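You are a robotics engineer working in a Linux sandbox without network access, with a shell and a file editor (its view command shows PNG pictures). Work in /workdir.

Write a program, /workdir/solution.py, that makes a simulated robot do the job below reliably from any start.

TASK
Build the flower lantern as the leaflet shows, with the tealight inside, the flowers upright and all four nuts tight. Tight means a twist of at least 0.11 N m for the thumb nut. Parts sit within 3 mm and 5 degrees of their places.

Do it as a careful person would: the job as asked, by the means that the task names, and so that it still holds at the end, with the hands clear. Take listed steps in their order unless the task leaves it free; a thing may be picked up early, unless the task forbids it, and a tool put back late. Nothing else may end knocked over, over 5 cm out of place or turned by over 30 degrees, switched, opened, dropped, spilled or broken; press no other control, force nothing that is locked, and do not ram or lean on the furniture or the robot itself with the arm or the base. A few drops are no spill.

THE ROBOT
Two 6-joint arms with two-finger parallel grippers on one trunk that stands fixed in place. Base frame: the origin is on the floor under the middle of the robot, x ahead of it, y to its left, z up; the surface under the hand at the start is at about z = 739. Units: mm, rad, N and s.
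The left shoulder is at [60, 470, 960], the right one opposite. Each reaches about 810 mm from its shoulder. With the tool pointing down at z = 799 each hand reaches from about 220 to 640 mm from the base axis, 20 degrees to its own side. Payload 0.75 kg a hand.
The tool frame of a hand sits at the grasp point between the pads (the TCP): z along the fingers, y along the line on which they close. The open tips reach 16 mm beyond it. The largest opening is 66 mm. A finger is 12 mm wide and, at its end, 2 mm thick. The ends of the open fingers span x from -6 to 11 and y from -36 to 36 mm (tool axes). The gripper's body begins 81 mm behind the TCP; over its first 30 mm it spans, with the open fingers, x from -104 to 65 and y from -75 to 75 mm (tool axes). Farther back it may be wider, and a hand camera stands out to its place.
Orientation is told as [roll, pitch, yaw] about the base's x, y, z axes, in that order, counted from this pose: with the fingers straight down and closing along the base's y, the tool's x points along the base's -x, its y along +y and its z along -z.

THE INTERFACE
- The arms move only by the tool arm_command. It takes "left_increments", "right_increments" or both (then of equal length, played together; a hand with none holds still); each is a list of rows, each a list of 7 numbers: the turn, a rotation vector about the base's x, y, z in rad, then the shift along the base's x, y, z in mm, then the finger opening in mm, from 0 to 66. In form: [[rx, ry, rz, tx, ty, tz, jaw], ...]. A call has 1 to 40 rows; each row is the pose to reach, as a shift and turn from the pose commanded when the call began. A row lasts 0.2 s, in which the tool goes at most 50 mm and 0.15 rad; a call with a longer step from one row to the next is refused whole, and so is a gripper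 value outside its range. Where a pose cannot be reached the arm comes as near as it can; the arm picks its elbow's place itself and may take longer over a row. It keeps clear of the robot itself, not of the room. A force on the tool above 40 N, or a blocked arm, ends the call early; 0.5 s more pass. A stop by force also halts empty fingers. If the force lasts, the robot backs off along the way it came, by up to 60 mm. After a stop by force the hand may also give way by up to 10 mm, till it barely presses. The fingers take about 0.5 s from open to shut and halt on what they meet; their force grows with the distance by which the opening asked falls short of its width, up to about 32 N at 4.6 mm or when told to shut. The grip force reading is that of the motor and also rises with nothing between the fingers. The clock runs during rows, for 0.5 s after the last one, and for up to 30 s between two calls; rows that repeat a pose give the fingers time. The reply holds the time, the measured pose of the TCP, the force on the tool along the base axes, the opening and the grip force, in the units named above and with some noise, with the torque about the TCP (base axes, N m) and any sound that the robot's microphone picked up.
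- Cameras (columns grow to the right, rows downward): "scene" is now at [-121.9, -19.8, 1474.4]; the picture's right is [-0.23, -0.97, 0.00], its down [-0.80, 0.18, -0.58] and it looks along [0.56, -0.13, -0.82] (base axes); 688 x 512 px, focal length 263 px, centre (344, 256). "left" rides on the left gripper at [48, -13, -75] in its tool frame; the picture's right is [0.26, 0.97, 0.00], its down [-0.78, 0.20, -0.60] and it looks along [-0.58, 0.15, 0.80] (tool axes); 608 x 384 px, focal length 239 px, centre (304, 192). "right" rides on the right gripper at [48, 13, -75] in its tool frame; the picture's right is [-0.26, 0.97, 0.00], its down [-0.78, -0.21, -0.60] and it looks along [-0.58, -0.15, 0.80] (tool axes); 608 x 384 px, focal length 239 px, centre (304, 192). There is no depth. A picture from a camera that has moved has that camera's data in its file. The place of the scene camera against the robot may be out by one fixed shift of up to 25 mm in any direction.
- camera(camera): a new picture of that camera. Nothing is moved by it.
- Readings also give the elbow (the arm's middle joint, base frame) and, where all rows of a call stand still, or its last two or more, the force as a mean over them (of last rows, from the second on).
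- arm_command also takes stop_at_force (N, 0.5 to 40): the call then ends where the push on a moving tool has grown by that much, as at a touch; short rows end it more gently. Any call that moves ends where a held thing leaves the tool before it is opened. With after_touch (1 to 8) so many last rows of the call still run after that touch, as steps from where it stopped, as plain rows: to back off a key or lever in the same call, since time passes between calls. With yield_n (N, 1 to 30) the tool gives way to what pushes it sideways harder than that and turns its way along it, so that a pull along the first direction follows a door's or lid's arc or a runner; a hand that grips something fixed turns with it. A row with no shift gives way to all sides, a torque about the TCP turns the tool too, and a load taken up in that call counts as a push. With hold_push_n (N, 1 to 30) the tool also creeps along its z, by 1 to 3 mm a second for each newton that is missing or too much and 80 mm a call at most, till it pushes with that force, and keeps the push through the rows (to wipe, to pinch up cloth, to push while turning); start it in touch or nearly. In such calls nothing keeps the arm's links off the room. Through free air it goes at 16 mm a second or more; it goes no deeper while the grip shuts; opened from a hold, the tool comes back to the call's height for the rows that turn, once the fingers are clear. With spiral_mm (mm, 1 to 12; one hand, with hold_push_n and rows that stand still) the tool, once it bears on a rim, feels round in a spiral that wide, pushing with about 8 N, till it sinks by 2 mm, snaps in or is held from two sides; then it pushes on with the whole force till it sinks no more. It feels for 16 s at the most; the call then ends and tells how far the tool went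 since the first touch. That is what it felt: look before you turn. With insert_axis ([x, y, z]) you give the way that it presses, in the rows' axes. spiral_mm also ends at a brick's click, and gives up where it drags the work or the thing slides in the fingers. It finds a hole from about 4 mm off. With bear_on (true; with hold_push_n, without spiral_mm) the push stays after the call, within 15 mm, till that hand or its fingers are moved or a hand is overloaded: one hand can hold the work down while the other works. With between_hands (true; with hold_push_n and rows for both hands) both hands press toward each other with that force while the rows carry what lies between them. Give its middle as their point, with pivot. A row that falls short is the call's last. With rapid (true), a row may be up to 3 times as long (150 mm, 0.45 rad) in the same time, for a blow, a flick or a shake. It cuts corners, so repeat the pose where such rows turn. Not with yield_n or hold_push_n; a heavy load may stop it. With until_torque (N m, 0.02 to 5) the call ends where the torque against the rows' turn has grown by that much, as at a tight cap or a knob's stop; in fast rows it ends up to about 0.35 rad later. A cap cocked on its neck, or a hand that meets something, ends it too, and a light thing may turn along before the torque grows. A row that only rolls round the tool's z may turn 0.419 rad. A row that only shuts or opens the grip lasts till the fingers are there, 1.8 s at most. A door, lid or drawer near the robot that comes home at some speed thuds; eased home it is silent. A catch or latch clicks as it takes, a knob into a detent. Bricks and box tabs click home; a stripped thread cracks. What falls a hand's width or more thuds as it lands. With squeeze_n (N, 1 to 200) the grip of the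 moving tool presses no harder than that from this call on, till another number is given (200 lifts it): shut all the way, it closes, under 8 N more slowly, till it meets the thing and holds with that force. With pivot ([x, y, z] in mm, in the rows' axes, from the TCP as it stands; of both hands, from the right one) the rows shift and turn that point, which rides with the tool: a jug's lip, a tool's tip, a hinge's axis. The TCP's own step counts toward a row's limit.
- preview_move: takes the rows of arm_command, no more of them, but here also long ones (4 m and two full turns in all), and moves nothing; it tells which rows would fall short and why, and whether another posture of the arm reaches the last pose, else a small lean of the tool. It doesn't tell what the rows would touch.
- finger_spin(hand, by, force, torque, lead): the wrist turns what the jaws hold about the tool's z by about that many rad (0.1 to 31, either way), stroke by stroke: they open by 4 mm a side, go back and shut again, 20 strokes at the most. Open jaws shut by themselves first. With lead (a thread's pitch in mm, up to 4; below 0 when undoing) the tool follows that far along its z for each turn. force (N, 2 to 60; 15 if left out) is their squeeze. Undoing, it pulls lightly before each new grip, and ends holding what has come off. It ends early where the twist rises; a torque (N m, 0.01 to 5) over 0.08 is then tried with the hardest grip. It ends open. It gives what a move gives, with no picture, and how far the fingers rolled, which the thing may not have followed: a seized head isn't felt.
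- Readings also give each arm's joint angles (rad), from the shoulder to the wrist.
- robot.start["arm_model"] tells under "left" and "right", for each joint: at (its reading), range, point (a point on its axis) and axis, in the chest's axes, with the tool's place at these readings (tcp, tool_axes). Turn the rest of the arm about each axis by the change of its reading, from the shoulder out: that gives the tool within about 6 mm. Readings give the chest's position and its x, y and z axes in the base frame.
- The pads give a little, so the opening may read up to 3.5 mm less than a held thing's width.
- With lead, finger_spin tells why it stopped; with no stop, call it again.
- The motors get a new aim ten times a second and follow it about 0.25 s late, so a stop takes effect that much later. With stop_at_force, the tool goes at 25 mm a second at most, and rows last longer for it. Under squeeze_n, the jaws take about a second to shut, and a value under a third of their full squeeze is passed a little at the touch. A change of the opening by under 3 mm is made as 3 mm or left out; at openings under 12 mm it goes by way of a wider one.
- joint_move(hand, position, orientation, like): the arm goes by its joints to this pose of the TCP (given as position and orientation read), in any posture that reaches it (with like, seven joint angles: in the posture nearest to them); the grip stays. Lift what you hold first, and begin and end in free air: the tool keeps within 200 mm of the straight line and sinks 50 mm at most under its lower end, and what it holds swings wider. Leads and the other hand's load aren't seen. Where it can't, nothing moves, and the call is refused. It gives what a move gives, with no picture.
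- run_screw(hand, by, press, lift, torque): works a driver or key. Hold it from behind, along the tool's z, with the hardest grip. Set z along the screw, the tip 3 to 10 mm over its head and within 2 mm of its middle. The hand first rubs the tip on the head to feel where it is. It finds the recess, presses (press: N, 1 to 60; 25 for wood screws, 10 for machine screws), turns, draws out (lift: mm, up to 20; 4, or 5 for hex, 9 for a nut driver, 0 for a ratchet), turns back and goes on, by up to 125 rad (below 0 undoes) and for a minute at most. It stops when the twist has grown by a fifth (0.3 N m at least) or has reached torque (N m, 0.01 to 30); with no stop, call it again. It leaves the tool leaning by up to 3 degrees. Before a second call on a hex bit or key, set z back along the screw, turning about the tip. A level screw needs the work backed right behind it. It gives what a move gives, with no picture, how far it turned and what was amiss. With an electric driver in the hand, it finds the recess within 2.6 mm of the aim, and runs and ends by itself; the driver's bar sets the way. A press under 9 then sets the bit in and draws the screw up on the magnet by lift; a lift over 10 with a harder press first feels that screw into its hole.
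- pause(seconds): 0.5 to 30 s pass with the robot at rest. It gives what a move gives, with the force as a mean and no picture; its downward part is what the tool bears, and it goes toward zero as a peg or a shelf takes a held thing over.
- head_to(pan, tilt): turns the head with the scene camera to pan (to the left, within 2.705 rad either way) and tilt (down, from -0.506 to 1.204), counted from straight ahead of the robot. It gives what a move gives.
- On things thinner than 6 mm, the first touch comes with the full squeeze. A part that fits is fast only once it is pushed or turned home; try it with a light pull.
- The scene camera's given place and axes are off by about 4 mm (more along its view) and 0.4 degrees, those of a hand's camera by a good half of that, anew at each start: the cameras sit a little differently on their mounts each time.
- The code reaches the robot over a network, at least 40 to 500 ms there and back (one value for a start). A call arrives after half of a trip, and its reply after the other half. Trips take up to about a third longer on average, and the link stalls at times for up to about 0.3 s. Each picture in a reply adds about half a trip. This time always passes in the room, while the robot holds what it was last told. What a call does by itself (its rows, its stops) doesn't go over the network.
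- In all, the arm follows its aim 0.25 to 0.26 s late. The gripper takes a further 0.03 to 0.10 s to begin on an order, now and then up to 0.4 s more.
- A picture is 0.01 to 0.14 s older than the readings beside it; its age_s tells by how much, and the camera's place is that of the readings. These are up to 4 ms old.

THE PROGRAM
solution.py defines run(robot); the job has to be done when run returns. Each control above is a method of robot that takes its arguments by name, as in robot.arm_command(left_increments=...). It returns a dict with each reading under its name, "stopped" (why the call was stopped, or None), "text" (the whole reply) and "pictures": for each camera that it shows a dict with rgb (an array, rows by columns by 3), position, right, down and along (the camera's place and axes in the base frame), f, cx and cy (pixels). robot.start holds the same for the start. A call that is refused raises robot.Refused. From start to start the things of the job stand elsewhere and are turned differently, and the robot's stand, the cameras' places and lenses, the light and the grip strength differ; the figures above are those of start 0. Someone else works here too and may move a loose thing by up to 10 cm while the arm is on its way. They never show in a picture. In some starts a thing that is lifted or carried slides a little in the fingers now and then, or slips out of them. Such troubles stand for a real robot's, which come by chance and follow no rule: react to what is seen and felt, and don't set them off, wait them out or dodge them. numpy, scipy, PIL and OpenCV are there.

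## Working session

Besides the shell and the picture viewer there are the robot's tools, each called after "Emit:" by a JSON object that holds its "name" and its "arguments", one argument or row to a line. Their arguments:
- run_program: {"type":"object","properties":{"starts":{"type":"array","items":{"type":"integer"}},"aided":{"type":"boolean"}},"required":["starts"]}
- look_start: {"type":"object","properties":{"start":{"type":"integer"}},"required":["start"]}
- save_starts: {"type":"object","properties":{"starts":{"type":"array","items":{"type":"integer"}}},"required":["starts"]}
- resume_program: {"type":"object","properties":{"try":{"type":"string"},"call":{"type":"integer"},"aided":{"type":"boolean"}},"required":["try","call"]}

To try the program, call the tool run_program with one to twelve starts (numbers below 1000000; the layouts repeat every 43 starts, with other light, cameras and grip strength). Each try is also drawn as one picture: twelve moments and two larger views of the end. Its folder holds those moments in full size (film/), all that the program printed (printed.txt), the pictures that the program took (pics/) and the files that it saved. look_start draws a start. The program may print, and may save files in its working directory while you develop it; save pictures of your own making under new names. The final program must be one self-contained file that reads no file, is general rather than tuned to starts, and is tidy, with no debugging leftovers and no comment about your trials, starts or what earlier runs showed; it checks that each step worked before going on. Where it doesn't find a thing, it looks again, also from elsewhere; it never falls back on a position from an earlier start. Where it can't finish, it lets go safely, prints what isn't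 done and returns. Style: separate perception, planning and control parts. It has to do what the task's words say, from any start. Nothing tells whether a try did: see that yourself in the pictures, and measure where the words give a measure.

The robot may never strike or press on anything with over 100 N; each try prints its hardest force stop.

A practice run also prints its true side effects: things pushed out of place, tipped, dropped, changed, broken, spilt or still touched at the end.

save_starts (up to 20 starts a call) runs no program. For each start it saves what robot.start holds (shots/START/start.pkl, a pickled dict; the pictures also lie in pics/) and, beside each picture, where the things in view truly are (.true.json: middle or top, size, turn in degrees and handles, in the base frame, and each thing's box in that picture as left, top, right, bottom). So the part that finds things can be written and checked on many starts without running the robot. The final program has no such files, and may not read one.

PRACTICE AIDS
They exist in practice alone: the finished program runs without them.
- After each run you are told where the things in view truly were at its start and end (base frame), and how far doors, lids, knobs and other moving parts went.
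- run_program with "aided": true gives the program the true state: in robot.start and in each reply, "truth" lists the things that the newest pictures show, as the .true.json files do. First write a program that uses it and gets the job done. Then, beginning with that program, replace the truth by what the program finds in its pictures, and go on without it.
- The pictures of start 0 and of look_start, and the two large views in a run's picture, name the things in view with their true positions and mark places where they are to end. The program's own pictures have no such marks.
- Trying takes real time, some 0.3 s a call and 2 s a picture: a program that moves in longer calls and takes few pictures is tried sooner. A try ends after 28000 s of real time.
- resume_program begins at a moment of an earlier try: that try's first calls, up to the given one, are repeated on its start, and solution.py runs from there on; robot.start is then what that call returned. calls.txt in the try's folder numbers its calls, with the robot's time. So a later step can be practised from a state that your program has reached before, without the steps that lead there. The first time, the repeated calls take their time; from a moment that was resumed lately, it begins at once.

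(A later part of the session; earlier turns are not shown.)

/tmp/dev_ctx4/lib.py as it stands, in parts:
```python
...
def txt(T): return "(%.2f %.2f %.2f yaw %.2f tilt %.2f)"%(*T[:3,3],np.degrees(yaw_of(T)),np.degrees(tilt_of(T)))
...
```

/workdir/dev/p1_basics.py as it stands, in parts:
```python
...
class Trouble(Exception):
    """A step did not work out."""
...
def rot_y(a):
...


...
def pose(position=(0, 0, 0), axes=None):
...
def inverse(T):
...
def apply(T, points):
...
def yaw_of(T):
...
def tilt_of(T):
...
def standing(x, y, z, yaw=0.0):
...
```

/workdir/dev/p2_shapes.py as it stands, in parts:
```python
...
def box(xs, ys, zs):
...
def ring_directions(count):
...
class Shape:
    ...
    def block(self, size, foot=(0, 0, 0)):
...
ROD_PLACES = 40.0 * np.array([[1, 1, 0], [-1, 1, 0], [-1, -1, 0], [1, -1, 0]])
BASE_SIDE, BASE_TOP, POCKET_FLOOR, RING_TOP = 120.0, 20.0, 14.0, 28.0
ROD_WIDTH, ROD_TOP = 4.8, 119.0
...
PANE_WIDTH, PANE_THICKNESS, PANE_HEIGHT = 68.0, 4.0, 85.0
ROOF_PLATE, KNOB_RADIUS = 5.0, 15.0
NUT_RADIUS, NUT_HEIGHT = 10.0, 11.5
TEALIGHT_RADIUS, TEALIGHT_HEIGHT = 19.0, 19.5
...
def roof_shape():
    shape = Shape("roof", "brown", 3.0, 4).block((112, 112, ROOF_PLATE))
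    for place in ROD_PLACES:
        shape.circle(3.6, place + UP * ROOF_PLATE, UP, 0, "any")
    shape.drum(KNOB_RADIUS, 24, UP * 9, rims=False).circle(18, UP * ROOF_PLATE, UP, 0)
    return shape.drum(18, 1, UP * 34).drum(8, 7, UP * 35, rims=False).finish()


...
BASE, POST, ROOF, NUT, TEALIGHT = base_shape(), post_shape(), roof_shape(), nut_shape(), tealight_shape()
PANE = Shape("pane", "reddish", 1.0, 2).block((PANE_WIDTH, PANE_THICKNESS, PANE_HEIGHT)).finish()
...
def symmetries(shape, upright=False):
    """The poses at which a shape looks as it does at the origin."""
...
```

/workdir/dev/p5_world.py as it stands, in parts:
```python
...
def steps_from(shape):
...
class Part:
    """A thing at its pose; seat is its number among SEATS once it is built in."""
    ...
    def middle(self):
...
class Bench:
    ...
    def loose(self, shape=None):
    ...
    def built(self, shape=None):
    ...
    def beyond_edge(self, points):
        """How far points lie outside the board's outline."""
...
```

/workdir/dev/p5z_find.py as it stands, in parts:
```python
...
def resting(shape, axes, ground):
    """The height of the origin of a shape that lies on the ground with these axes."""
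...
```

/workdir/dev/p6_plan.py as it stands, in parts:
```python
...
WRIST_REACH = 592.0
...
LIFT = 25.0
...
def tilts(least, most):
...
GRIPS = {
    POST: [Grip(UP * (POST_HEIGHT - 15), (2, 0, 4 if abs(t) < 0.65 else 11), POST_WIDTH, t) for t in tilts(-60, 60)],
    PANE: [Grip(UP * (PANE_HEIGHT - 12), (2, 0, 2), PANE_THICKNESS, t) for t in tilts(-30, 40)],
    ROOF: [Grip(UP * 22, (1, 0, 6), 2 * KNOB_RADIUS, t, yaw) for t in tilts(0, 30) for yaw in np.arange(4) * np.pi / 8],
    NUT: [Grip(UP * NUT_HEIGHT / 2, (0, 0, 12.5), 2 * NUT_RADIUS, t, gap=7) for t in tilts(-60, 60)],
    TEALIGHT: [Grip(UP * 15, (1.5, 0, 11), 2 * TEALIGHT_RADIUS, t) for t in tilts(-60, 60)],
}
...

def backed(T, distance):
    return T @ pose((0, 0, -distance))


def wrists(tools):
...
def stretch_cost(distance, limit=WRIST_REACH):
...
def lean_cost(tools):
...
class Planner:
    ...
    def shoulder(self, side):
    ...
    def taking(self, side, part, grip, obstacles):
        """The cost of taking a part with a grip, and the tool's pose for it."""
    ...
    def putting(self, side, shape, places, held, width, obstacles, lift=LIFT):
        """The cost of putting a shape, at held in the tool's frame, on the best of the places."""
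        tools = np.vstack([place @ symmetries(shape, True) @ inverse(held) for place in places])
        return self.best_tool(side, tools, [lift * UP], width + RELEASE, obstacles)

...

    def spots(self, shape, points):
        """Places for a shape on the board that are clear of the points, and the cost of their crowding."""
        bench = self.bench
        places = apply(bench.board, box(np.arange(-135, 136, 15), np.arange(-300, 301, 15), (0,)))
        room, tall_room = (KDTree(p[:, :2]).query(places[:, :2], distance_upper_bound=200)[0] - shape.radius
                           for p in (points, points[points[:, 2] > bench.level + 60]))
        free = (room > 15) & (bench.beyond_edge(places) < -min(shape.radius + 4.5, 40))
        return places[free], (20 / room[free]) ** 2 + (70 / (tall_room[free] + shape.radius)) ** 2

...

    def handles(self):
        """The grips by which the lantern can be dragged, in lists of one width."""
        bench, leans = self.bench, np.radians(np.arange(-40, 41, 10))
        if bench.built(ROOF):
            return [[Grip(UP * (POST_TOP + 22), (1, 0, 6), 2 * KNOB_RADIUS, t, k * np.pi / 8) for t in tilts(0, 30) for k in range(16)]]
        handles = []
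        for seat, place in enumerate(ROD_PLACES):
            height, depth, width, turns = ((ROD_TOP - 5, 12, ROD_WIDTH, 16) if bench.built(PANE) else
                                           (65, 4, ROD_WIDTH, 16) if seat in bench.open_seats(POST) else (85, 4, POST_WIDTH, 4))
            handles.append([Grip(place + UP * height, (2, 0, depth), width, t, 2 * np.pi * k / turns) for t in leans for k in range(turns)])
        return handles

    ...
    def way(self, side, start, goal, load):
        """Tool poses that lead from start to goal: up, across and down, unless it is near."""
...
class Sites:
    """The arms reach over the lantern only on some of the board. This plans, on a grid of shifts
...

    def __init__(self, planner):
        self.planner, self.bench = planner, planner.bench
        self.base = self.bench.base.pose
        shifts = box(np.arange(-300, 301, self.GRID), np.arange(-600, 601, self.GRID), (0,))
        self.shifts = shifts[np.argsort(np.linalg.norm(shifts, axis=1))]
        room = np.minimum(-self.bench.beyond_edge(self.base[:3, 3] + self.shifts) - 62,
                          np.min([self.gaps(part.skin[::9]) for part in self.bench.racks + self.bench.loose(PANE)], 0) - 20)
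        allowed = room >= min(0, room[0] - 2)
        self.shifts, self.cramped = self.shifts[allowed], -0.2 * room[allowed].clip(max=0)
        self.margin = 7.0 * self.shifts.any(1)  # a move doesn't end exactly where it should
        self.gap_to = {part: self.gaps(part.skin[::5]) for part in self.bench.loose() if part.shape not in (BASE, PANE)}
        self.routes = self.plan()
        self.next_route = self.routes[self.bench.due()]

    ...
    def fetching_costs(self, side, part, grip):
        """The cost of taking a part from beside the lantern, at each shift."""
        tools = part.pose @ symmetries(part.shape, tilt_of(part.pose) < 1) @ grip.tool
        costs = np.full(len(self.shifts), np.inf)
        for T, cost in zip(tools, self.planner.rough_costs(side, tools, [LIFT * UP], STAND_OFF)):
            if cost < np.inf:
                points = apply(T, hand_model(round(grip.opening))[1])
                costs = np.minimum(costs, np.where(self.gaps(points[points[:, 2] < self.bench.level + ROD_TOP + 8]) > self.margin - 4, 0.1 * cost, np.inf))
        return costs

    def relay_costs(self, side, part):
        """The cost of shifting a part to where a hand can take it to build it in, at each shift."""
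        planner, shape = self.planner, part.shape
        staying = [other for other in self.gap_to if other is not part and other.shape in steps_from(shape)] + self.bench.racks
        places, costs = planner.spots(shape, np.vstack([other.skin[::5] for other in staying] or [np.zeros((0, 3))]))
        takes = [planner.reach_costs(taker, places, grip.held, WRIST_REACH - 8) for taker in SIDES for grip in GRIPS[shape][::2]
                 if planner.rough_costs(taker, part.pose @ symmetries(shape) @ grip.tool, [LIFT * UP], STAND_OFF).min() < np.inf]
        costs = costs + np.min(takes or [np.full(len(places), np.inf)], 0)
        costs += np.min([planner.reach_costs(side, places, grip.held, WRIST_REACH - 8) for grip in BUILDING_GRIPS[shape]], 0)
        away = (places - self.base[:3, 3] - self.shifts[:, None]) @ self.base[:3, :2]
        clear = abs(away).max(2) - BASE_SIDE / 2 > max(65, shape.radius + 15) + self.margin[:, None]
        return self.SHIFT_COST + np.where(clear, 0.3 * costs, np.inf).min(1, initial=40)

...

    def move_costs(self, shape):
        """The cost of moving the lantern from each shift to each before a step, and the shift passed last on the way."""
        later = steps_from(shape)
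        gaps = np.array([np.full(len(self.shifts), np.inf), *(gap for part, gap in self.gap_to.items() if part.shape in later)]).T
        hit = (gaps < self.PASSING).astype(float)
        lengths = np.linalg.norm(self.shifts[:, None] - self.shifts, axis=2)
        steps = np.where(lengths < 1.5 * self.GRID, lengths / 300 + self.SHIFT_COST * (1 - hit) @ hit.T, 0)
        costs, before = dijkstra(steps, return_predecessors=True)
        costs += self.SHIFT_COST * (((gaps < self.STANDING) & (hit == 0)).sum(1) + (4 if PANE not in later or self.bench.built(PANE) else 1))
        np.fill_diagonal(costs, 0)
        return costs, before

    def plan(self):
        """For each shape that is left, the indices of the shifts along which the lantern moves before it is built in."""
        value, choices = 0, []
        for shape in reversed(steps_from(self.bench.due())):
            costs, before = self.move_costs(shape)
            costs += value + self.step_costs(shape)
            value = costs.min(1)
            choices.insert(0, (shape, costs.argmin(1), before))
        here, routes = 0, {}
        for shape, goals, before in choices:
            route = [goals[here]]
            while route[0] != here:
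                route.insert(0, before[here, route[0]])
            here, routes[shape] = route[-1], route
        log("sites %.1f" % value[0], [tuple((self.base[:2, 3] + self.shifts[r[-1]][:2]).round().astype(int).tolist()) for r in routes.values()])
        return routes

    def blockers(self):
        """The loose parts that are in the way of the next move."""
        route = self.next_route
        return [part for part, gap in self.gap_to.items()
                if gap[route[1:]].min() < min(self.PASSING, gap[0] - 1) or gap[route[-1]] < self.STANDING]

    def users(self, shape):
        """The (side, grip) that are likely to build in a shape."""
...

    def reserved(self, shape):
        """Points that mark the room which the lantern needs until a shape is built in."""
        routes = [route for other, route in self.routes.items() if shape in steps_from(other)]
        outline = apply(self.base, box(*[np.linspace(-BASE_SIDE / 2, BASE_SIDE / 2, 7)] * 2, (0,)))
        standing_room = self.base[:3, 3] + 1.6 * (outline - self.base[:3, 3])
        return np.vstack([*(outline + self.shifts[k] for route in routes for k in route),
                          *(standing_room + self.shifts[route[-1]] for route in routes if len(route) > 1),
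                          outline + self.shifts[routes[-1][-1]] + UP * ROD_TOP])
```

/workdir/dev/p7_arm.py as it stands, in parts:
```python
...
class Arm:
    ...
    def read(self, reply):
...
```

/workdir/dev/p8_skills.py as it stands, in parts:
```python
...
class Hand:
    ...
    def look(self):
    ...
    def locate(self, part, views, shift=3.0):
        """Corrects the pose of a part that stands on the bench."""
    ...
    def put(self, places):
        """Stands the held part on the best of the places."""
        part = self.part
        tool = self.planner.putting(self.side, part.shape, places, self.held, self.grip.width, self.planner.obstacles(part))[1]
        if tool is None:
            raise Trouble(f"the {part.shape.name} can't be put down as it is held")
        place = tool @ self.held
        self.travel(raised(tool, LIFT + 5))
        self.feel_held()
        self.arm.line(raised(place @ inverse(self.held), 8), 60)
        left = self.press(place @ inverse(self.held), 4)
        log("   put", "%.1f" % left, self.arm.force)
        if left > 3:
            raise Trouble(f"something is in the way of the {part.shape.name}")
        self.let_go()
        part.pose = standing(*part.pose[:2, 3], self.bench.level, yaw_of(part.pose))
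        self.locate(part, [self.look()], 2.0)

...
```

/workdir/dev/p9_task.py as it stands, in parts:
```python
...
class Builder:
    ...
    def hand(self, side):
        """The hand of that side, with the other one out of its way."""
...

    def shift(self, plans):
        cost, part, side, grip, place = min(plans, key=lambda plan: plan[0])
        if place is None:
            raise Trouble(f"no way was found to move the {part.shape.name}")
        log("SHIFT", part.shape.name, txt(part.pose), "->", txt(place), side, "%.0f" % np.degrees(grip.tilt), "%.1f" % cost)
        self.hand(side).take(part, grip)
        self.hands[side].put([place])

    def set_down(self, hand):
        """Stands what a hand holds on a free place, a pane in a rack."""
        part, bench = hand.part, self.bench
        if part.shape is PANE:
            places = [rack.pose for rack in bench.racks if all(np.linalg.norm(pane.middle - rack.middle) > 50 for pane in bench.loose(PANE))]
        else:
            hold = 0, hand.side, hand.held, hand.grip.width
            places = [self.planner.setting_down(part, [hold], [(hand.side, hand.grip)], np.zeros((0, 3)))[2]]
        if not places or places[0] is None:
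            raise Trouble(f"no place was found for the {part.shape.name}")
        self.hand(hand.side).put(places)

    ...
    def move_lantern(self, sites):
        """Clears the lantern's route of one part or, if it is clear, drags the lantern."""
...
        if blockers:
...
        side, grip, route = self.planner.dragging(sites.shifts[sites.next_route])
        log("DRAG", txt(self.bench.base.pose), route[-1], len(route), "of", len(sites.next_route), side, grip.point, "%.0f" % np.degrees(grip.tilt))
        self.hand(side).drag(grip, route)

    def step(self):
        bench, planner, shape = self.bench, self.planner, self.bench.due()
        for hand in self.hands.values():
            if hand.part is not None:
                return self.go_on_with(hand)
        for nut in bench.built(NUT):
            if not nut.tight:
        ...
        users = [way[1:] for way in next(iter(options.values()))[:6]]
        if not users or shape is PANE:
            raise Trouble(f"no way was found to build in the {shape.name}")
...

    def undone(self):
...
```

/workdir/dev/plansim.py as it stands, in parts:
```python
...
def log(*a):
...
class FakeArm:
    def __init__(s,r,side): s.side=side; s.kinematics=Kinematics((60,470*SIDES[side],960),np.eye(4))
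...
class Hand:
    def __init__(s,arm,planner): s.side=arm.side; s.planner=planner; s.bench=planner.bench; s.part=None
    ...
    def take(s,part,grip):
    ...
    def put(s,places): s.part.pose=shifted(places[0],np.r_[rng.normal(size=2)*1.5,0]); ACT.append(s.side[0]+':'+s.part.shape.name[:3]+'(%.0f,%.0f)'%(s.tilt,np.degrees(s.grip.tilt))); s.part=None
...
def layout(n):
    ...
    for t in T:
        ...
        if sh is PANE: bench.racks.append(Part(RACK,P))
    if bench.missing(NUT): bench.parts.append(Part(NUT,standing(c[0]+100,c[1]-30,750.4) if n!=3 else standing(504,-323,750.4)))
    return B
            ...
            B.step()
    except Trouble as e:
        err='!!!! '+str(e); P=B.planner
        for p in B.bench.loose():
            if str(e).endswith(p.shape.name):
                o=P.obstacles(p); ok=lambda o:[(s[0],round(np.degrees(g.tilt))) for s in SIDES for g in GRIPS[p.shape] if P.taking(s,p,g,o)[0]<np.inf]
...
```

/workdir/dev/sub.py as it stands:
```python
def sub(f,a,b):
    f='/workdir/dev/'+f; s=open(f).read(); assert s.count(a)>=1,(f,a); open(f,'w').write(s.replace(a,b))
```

View /tmp/run.png

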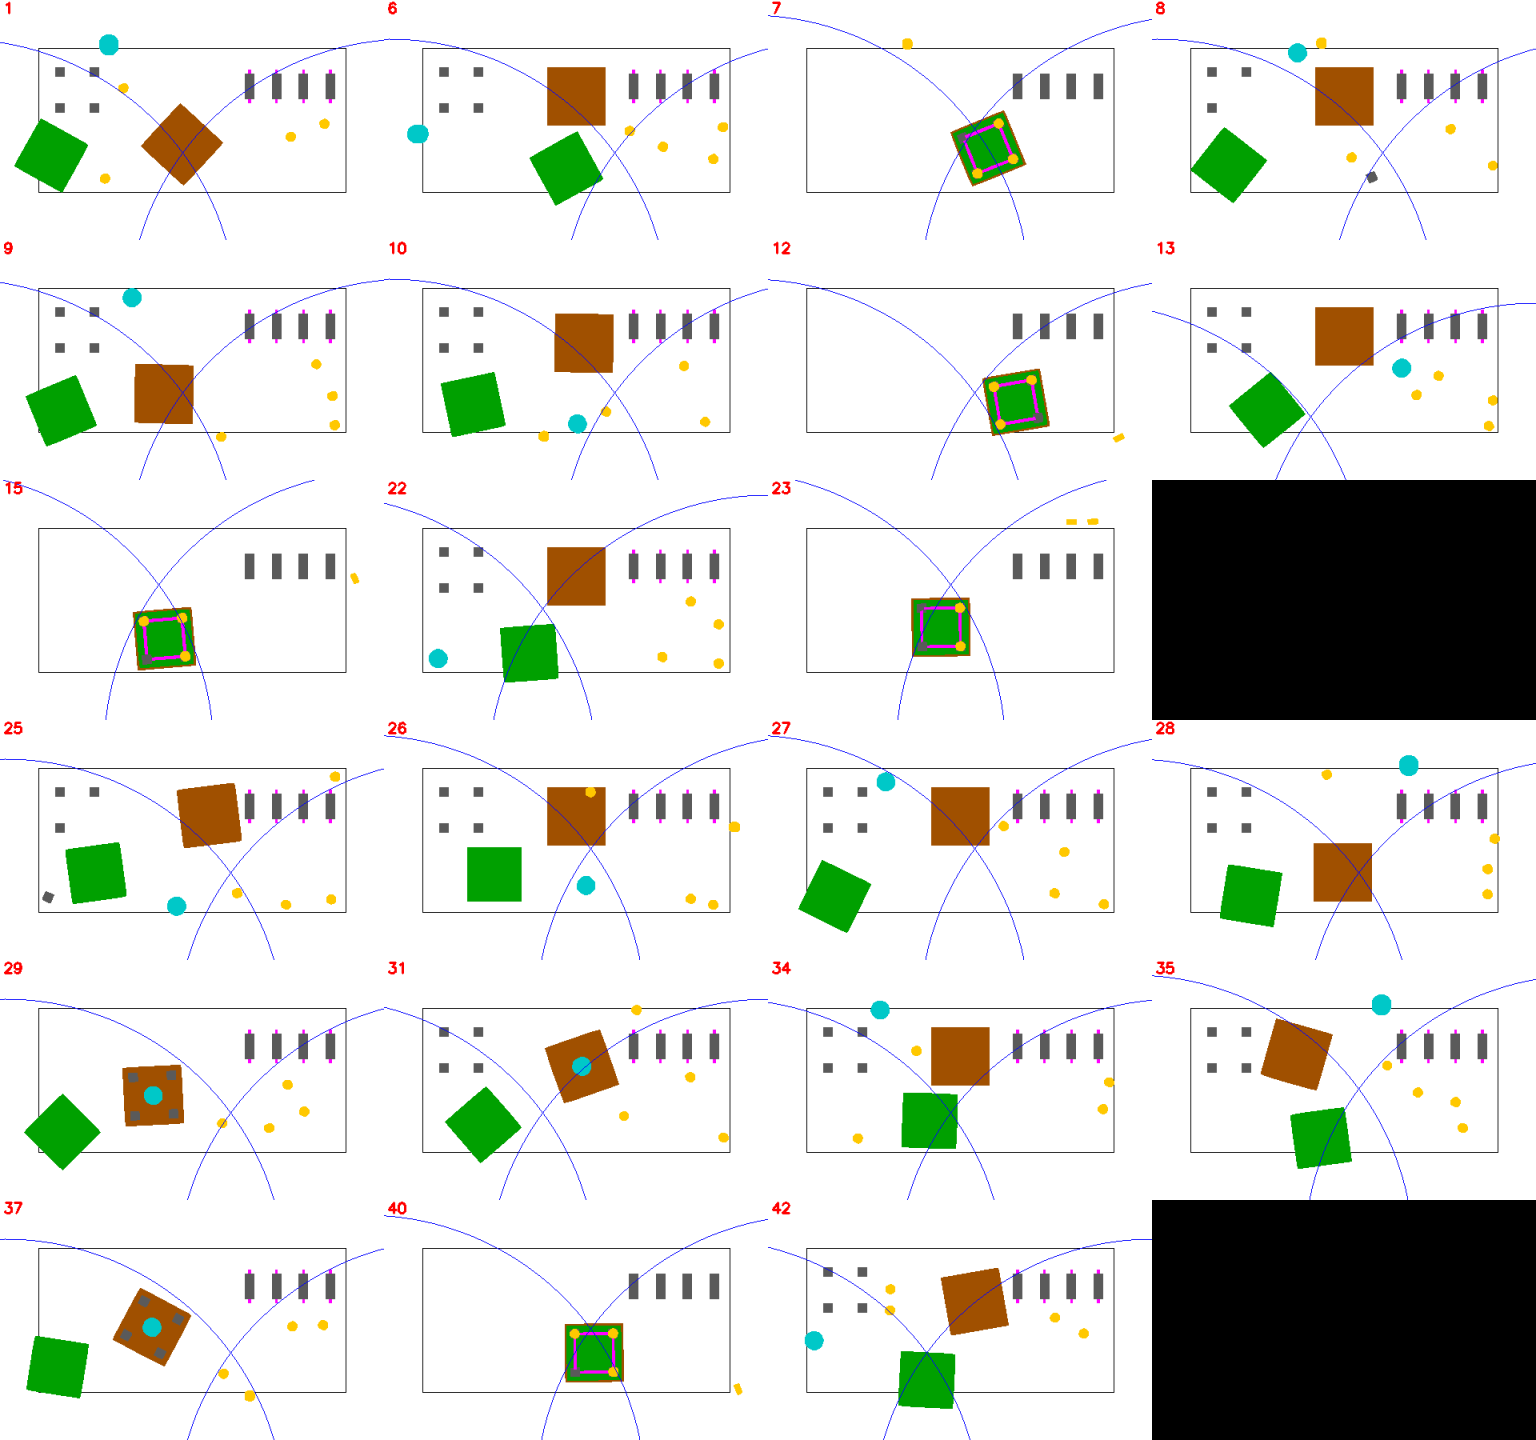

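```bash
cd /workdir; export OMP_NUM_THREADS=1 OPENBLAS_NUM_THREADS=1; python3 - <<'E'
exec(open('/workdir/dev/sub.py').read())
sub('p6_plan.py','(2, 0, 2), PANE_THICKNESS, t) for t in tilts(-30, 40)]','(2, 0, 2 if abs(t) < 0.3 else 7), PANE_THICKNESS, t) for t in tilts(-30, 30)]')
sub('p6_plan.py','2 * NUT_RADIUS, t, gap=7) for t in tilts(-60, 60)]','2 * NUT_RADIUS, t, gap=7) for t in tilts(-80, 80)]')
sub('p6_plan.py','2 * TEALIGHT_RADIUS, t) for t in tilts(-60, 60)]','2 * TEALIGHT_RADIUS, t) for t in tilts(-70, 70)]')
sub('p6_plan.py','''def backed(T, distance):''','''def as_released(shape, held):
    """The pose, over its place on the board, in which a held part is let go: a round one that
    is held at a steep angle is left to tip onto its foot."""
    tilt = np.arctan2(-held[2, 0], -held[2, 2])
    if shape.turns or abs(tilt) < 0.6:
        return np.eye(4)
    axes = rot_y(-np.sign(tilt) * min(abs(tilt) - 0.45, 0.6))
    return pose([*(shape.middle - axes @ shape.middle)[:2], resting(shape, axes, 0)], axes)


def backed(T, distance):''')
sub('p6_plan.py','''        tools = np.vstack([place @ symmetries(shape, True) @ inverse(held) for place in places])''','''        tools = np.vstack([place @ symmetries(shape, True) @ as_released(shape, held) @ inverse(held) for place in places])''')
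s=open('/workdir/dev/p6_plan.py').read(); i=s.index('    def spots(self'); j=s.index('    def handles(self')
s=s[:i]+'''    def spots(self, shape, points, avoided=()):
        """Places for a shape on the board that are clear of the points, and the cost of their
        crowding, which is high among the avoided points. The roof lies square to the board."""
        bench = self.bench
        places = box(np.arange(-135, 136, 15), np.arange(-300, 301, 15), (0,))
        size, norm = (ROOF_SIDE / 2, np.inf) if shape is ROOF else (shape.radius, 2)
        room, tall_room, later_room = (KDTree(apply(inverse(bench.board), p)[:, :2]).query(places[:, :2], p=norm)[0] - size
                                       for p in (points, points[points[:, 2] > bench.level + 60], np.reshape(avoided, (-1, 3))))
        places = apply(bench.board, places)
        free = (room > 12) & (bench.beyond_edge(places) < -min(size + 4.5, 30))
        return places[free], (20 / room[free]) ** 2 + (70 / (tall_room[free] + size)) ** 2 + 10 * (later_room[free] < 12)

    def reach_costs(self, side, places, shape, held, limit):
        """Roughly the cost of having a part at the places, with the hand leaning the best way."""
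        tool = as_released(shape, held) @ inverse(held)
        wrist, away = wrists(tool), places - self.shoulder(side)
        distance = np.hypot(np.hypot(away[:, 0], away[:, 1]) - np.hypot(*wrist[:2]), away[:, 2] + wrist[2] + LIFT)
        return stretch_cost(distance, limit) + lean_cost(tool)

    def setting_down(self, part, holds, users, reserved=np.zeros((0, 3)), avoided=()):
        """The cheapest (cost, index of the hold, place) to set a part down from one of the holds
        (cost, side, held, width), if possible where one of the users (side, grip) can take it."""
        shape, obstacles, best = part.shape, self.obstacles(part), (np.inf, None, None)
        places, crowding = self.spots(shape, np.vstack([obstacles, reserved]), avoided)
        later = np.min([self.reach_costs(side, places, shape, grip.held, np.inf) for side, grip in users], 0)
        costs = np.array([cost + self.reach_costs(side, places, shape, held, WRIST_REACH) for cost, side, held, _ in holds])
        yaws = yaw_of(self.bench.board) + np.arange(4 if shape is POST else 1) * np.pi / 8
        for k in np.argsort(costs.min(0) + crowding + later)[:80]:
            if costs[:, k].min() + crowding[k] + later[k] >= best[0] - 2:
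                break
            for index, yaw in itertools.product(np.argsort(costs[:, k])[:4], yaws):
                cost, side, held, width = holds[index]
                there = Part(shape, standing(*places[k], yaw))
                cost += crowding[k] + self.putting(side, shape, [there.pose], held, width, obstacles)[0]
                if cost < best[0]:
                    cost += min(later[k] + 15, *(self.taking(user, there, grip, obstacles)[0] for user, grip in users))
                    best = min(best, (cost, index, there.pose), key=lambda plan: plan[0])
        return best

    def takes(self, part, *without):
        """The (cost, side, grip) with which a part can be taken, were some others not there."""
        obstacles = self.obstacles(part, *without)
        takes = ((self.taking(side, part, grip, obstacles)[0], side, grip) for side in SIDES for grip in GRIPS[part.shape])
        return (take for take in takes if take[0] < np.inf)

    def shifting(self, part, users, reserved, avoided):
        """The cheapest (cost, part, side, grip, place) to take a part and set it down, see setting_down."""
        takes = list(self.takes(part))
        holds = [(cost, side, grip.held, grip.width) for cost, side, grip in takes]
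        cost, index, place = self.setting_down(part, holds, users, reserved, avoided) if takes else (np.inf, None, None)
        return (cost, part, *takes[index][1:], place) if cost < np.inf else (np.inf, part, None, None, None)

    def hindering(self, part):
        """The fewest loose neighbours that keep the hands from a part."""
        near = [other for other in self.bench.loose() if other.shape not in (BASE, PANE) and other is not part
                and np.linalg.norm(other.middle - part.middle) < 160]
        groups = (group for count in range(3) for group in itertools.combinations(near, count))
        return next((group for group in groups if any(self.takes(part, *group))), ())

'''+s[j:]
open('/workdir/dev/p6_plan.py','w').write(s)
sub('p2_shapes.py','ROOF_PLATE, KNOB_RADIUS = 5.0, 15.0','ROOF_SIDE, ROOF_PLATE, KNOB_RADIUS = 112.0, 5.0, 15.0')
sub('p2_shapes.py','block((112, 112, ROOF_PLATE))','block((ROOF_SIDE, ROOF_SIDE, ROOF_PLATE))')
sub('p6_plan.py','reach_costs(taker, places, grip.held','reach_costs(taker, places, shape, grip.held')
sub('p6_plan.py','planner.reach_costs(side, places, grip.held, WRIST_REACH - 8)','planner.reach_costs(side, places, shape, grip.held, WRIST_REACH - 8)')
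sub('p6_plan.py','ROD_TOP + 8]) > self.margin - 4, 0.1','ROD_TOP + 4]) > self.margin - 7, 0.1')
sub('p6_plan.py','''    def __init__(self, planner):
        self.planner, self.bench = planner, planner.bench
        self.base''','''    def __init__(self, planner, stay=True):
        self.planner, self.bench = planner, planner.bench
        self.base''')
sub('p6_plan.py','''        self.margin = 7.0''','''        self.cramped += 100 * (not stay) * (np.linalg.norm(self.shifts, axis=1) < 50)
        self.margin = 7.0''')
sub('p6_plan.py','''        self.routes = self.plan()
''','''        self.clearing = {part: self.SHIFT_COST * (50 if not any(planner.takes(part)) else 2 if part.shape.turns else 1) for part in self.gap_to}
        self.routes = self.plan()
''')
s=open('/workdir/dev/p6_plan.py').read(); i=s.index('    def move_costs(self'); j=s.index('    def plan(self')
s=s[:i]+'''    def hems_in(self, part):
        """At each shift, whether a part has to be cleared away before the lantern is moved there."""
        return self.gap_to[part] < (self.PASSING if part.shape is ROOF else self.STANDING)

    def move_costs(self, shape):
        """The cost of moving the lantern from each shift to each before a step, and the shift passed last on the way."""
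        lengths = np.linalg.norm(self.shifts[:, None] - self.shifts, axis=2)
        late = PANE not in steps_from(shape) or self.bench.built(PANE)
        steps, arriving = lengths / 300, np.full(len(lengths), self.SHIFT_COST * (4 if late else 1))
        for part, gap in self.gap_to.items():
            if part.shape in steps_from(shape):
                hit = gap < min(self.PASSING, gap[0] - 1)
                steps += self.clearing[part] * np.outer(~hit, hit)
                arriving += self.clearing[part] * (self.hems_in(part) & ~hit)
        costs, before = dijkstra(np.where(lengths < 1.5 * self.GRID, steps, 0), return_predecessors=True)
        return (costs + arriving) * (lengths > 0), before

'''+s[j:]
s=s.replace("or gap[route[-1]] < self.STANDING]","or self.hems_in(part)[route[-1]]]")
s=s[:s.index('    def reserved(self')]+'''    def swept(self, route):
        """Points that mark the room which the lantern needs along a route and at its end."""
        outline = box(*[np.linspace(-BASE_SIDE / 2, BASE_SIDE / 2, 9)] * 2, (0,))
        return np.vstack([*(apply(self.base, 1.1 * outline) + self.shifts[k] for k in route),
                          apply(self.base, outline) + self.shifts[route[-1]] + UP * ROD_TOP])

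    def shifting(self, part, users=None, keep_clear=()):
        """Planner.shifting to a place that the lantern doesn't need, nor the hands to get at some other parts."""
        routes = [route for shape, route in self.routes.items() if part.shape in steps_from(shape)]
        margins = [1.6 * ROD_PLACES + 0 * UP, 2.3 * ROD_PLACES, 92 * ring_directions(12)][:0 if part.shape is ROOF else 3]
        reserved, avoided = ([self.swept(route) for route in chosen]
                             + [apply(self.base, points) + self.shifts[route[-1]] for route in chosen if len(route) > 1 for points in margins]
                             for chosen in (routes[:1], routes))
        reserved += [other.middle + radius * ring_directions(24) for other in keep_clear for radius in range(20, 141, 20)]
        return self.planner.shifting(part, users or self.users(part.shape), np.vstack(reserved), np.vstack(avoided))
'''
open('/workdir/dev/p6_plan.py','w').write(s)
sub('p6_plan.py','''        margins = [1.6 * ROD_PLACES + 0 * UP, 2.3 * ROD_PLACES, 92 * ring_directions(12)][:0 if part.shape is ROOF else 3]
        reserved, avoided = ([self.swept(route) for route in chosen]
                             + [apply(self.base, points) + self.shifts[route[-1]] for route in chosen if len(route) > 1 for points in margins]
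                             for chosen in (routes[:1], routes))
''','''        reserved, avoided = ([self.swept(route, part.shape) for route in chosen] for chosen in (routes[:1], routes))
''')
sub('p6_plan.py','''    def swept(self, route):
        """Points that mark the room which the lantern needs along a route and at its end."""
        outline = box(*[np.linspace(-BASE_SIDE / 2, BASE_SIDE / 2, 9)] * 2, (0,))
        return np.vstack([*(apply(self.base, 1.1 * outline) + self.shifts[k] for k in route),
''','''    def swept(self, route, shape):
        """Points that mark the room which the lantern needs from a shape, along a route and at its end."""
        outline = box(*[np.linspace(-BASE_SIDE / 2, BASE_SIDE / 2, 13)] * 2, (0,))
        return np.vstack([*(apply(self.base, 1.15 * outline) + self.shifts[k] for k in route),
                          apply(self.base, (1.65 if len(route) > 1 and shape is not ROOF else 1) * outline) + self.shifts[route[-1]],
''')
s=open('/workdir/dev/p9_task.py').read(); i=s.index('    def shift(self'); j=s.index('    def set_down(self')
s=s[:i]+'''    def shift(self, sites, parts, users=None):
        """Shifts one of the parts, or else a neighbour that keeps the hands from it; tells whether it could."""
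        plans = [sites.shifting(part, users) for part in parts]
        if all(plan[0] == np.inf for plan in plans):
            plans += [sites.shifting(other, keep_clear=[part]) for part in parts for other in self.planner.hindering(part)]
        cost, part, side, grip, place = min(plans, key=lambda plan: plan[0])
        if cost == np.inf:
            return False
        log("SHIFT", part.shape.name, txt(part.pose), "->", txt(place), side, "%.0f" % np.degrees(grip.tilt), "%.1f" % cost)
        self.hand(side).take(part, grip)
        self.hands[side].put([place])
        return True

'''+s[j:]
s=s.replace("[(hand.side, hand.grip)], np.zeros((0, 3)))[2]]","[(hand.side, hand.grip)])[2]]")
s=s.replace('''        blockers = sites.blockers()
        if blockers:
            return self.shift([self.planner.shifting(part, sites.users(part.shape), sites.reserved(part.shape)) for part in blockers])
''','''        blockers = sites.blockers()
        if blockers:
            if not self.shift(sites, blockers):
                raise Trouble(f"the {blockers[0].shape.name} can't be cleared out of the lantern's way")
            return
''')
s=s.replace('''        if not users or shape is PANE:
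            raise Trouble(f"no way was found to build in the {shape.name}")
        self.shift([planner.shifting(part, users, sites.reserved(shape)) for part in bench.loose(shape)])
''','''        if users and shape is not PANE and self.shift(sites, bench.loose(shape), users):
            return
        sites = Sites(planner, stay=False)
        if len(sites.next_route) == 1:
            raise Trouble(f"no way was found to build in the {shape.name}")
        self.move_lantern(sites)
''')
open('/workdir/dev/p9_task.py','w').write(s)
sub('p8_skills.py','''        place = tool @ self.held
        self.travel''','''        place, tipped = tool @ self.held, tilt_of(tool @ self.held) > 0.1
        self.travel''')
sub('p8_skills.py','''        part.pose = standing(*part.pose[:2, 3], self.bench.level, yaw_of(part.pose))
        self.locate(part, [self.look()], 2.0)''','''        part.pose = standing(*part.middle[:2], self.bench.level, yaw_of(part.pose))
        self.locate(part, [self.look()], 5.0 if tipped else 2.0)''')
sub('plansim.py',"standing(c[0]+100,c[1]-30,750.4) if n!=3","standing(c[0]-100,c[1]-120,750.4) if n!=3")
sub('plansim.py',"if str(e).endswith(p.shape.name):","if p.shape.name in str(e):")
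sub('plansim.py',"except Trouble as e:","except Trouble as e:")
E
python3 - <<'E'
exec(open('/workdir/dev/lib.py').read())
for g in GRIPS[NUT][::3]: T=as_released(NUT,g.held)@g.tool; print(round(np.degrees(g.tilt)),round(np.degrees(np.arccos(-T[2,2]))),end=' | ')
E
cat > /tmp/ps.sh <<'E'
export OMP_NUM_THREADS=1 OPENBLAS_NUM_THREADS=1; cd /workdir; A=("$@"); h=$(( (${#A[@]}+1)/2 ))
(python3 dev/plansim.py ${A[@]:0:$h} > /tmp/a.txt 2>&1 &  python3 dev/plansim.py ${A[@]:$h} > /tmp/b.txt 2>&1; wait); cat /tmp/a.txt /tmp/b.txt | sed 's/DRAG/D/g; s/nut/n/g; s/N N/NN/g; s/N N/NN/g; s/no way was found to//; s/\.00//g; s/^\([0-9]*\) ([^)]*) ([^)]*)/\1/'| cut -c1-330
E
echo; bash /tmp/ps.sh 1 6 7 8 9 10 12 13 15 22 23 25 26 27 28 29 31 34 35 37 40 42
```

```text
-80 46 | -50 26 | -20 20 | 0 0 | 15 15 | 30 30 | 60 26 | 
Still running in the background as job /tmp/bash_jobs.1000/e99dac92e98e (pid 5306).
```

```bash
cat /tmp/a.txt /tmp/b.txt | sed 's/DRAG/D/g; s/nut/n/g; s/N N/NN/g; s/N N/NN/g; s/no way was found to//; s/\.00//g; s/^\([0-9]*\) ([^)]*) ([^)]*)/\1/'| cut -c1-330
```

```text
1 l:pos(15,15) l:tea(24,50) T PPPP r:D(401,-97) FFFF R NN l:n(0,0) N l:n(10,-10) N   39s
6 l:roo(0,0) l:D(426,101) T PPPP r:n(30,-30) l:n(30,-30) l:n(40,-40) !!!! the n can't be cleared out of the lantern's way
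      (561.45 36.84 750.40 yaw 0 tilt 0) takes 1 alone 2 rough [('l', -60), ('r', 60)]
      (565.51 80.64 750.40 yaw 0 tilt 0) takes 4 alone 4 rough [('l', -60), ('r', 60)]
      (612.10 -218.27 750.40 yaw 0 tilt 0) takes 4 alone 8 rough [('r', -60), ('r', 60)]
      (460 -226 750.25 yaw -160 tilt 0) takes 9 alone 9 rough [('r', -60), ('r', 60)] UNDONE 36s
7 T PPPP l:roo(0,0) l:D(355,-21) FFFF R NNN l:n(23,60) N   20s
8 l:n(0,0) l:D(438,157) l:tea(20,20) T PPPP r:n(30,-30) l:n(10,-10) !!!! the n can't be cleared out of the lantern's way
      (631.78 127 747.23 yaw 0 tilt 34) takes 2 alone 5 rough [('l', -80), ('l', 80)]
      (338.07 142.13 750.40 yaw 0 tilt 0) takes 11 alone 11 rough [('l', -60), ('r', 60)]
      (456 -142 750.25 yaw -175 tilt 0) takes 9 alone 9 rough [('l', -60), ('r', 60)]
      (610.05 -221.12 750.40 yaw 0 tilt 0) takes 4 alone 8 rough [('r', -60), ('r', 60)] UNDONE 31s
9 l:D(445,19) l:pos(15,15) l:tea(20,20) T P P P r:n(0,0) r:n(0,0) r:D(403,-103) l:pos(0,0) P FFFF R NNNN   45s
10 l:D(468,141) T PPPP r:n(30,-30) l:n(0,0) !!!! the n can't be cleared out of the lantern's way
      (319.92 147 745.79 yaw 0 tilt 43) takes 15 alone 21 rough [('l', -80), ('r', 80)]
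      (358.16 139.48 750.40 yaw 0 tilt 0) takes 11 alone 11 rough [('l', -60), ('r', 60)]
      (462 -145 750.25 yaw 31 tilt 0) takes 9 alone 9 rough [('l', -60), ('r', 60)]
      (611.62 -220.45 750.40 yaw 0 tilt 0) takes 4 alone 8 rough [('r', -60), ('r', 60)] UNDONE 31s
12 r:tea(10,10) T PPPP r:n(0,0) r:n(0,0) r:D(390,-89) FFFF R NN r:n(30,60) N r:n(40,-40) N   41s
13 r:n(0,0) l:roo(0,0) r:D(456,-49) T r:n(0,0) r:D(456,-151) l:pos(15,15) P l:pos(15,15) P l:pos(20,20) P l:pos(30,30) P FFFF R NNN r:n(10,-10) N   45s
15 l:roo(0,0) r:D(303,-9) T PPPP FFFF R NNN r:n(20,70) N   24s
22 l:tea(0,0) !!!! the roof can't be cleared out of the lantern's way
      (314 27 750.40 yaw 4 tilt 0) takes 56 alone 56 rough [('l', 0), ('r', 30)] UNDONE 7s
23 r:D(322,0) r:tea(13,-30) T PPPP FFFF R NN r:n(20,70) N r:n(20,-70) N   37s
25 l:D(466,123) T PPPP l:n(10,-10) l:n(40,-40) !!!! the n can't be cleared out of the lantern's way
      (341.18 172.24 750.40 yaw 0 tilt 0) takes 10 alone 10 rough [('l', -60), ('r', 60)]
      (339.02 124.81 750.40 yaw 0 tilt 0) takes 11 alone 11 rough [('l', -60), ('r', 60)]
      (607 -218 751.25 yaw -135 tilt 0) takes 9 alone 12 rough [('r', -60), ('r', 60)]
      (351 -210 750.25 yaw -1 tilt 0) takes 9 alone 9 rough [('l', -60), ('r', 60)] UNDONE 28s
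26 l:D(452,53) T r:n(0,0) PPPP l:D(354,-81) FFFF R NNNN   31s
27 r:n(0,0) l:D(355,70) T P P P r:n(0,0) P r:D(350,-52) FFFF R NNN r:n(20,-20) N   41s
28 r:n(0,0) l:D(406,9) r:D(406,-53) l:D(407,8) l:D(486,87) l:D(405,7) l:D(483,84) l:D(400,7) l:D(475,87) l:D(392,4) l:D(472,85) l:D(393,-2) l:D(473,78) l:D(395,-1) l:D(476,77) l:D(396,-3) l:D(478,76) l:D(400,-6) r:D(400,-69) l:D(397,14) l:D(476,74) l:D(398,-6) l:D(476,75) l:D(394,-5) l:D(472,91) l:D(390,-9) l:D(469,88) l:D(390,9
29 r:n(10,-10) l:roo(0,0) l:D(422,102) T PPPP r:n(20,-20) l:n(30,-30) !!!! the n can't be cleared out of the lantern's way
      (607.99 -219.46 750.40 yaw 0 tilt 0) takes 4 alone 8 rough [('r', -60), ('r', 60)]
      (566.94 35.68 750.40 yaw 0 tilt 0) takes 2 alone 2 rough [('l', -60), ('r', 60)]
      (465 -119 750.25 yaw 164 tilt 0) takes 9 alone 9 rough [('l', -60), ('r', 60)]
      (409 -154 750.25 yaw 149 tilt 0) takes 9 alone 9 rough [('l', -60), ('r', 60)] UNDONE 40s
31 T r:n(0,0) r:D(400,-121) P P l:pos(5,5) P l:pos(5,5) P FFFF R NNN r:n(20,-20) N   33s
34 r:roo(15,15) l:n(40,-40) l:D(405,61) l:pos(15,15) l:tea(20,20) T PPPP r:n(0,0) r:roo(25,25) r:D(409,-157) FFFF R NNN l:n(0,0) N   55s
35 l:roo(0,0) r:n(0,0) l:D(337,-15) l:D(338,45) r:D(335,-12) l:D(354,87) l:D(352,25) l:D(350,83) l:D(351,25) l:D(353,89) l:D(353,28) l:D(351,89) l:D(351,27) l:D(348,84) r:n(0,0) l:D(347,22) l:D(348,80) l:D(347,21) l:D(347,81) l:D(350,20) l:D(352,80) l:D(351,19) l:D(352,81) l:D(352,21) l:D(351,81) l:D(356,21) l:D(356,82) l:D(355,
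```

```bash
kill -- -$(cat /tmp/bash_jobs.1000/e99dac92e98e/pid) 2>/dev/null; ps aux | grep -c plansim; cd /workdir; wc -l dev/*.py; tail -5 /tmp/a.txt /tmp/b.txt
```

```text
1
    18 dev/det.py
    27 dev/kerr.py
    70 dev/kin0.py
    24 dev/lib.py
    16 dev/mont.py
    12 dev/off.py
    31 dev/off10.py
   199 dev/p1_basics.py
   202 dev/p2_shapes.py
   183 dev/p3_calib.py
   158 dev/p4_fit.py
   107 dev/p5_world.py
   201 dev/p5z_find.py
   419 dev/p6_plan.py
   153 dev/p7_arm.py
   381 dev/p8_skills.py
   181 dev/p9_task.py
    65 dev/plansim.py
    80 dev/rig.py
    80 dev/sfm.py
     2 dev/sub.py
    17 dev/svload.py
    20 dev/tab.py
     2 dev/views.py
    16 dev/world3.py
  2664 total
```

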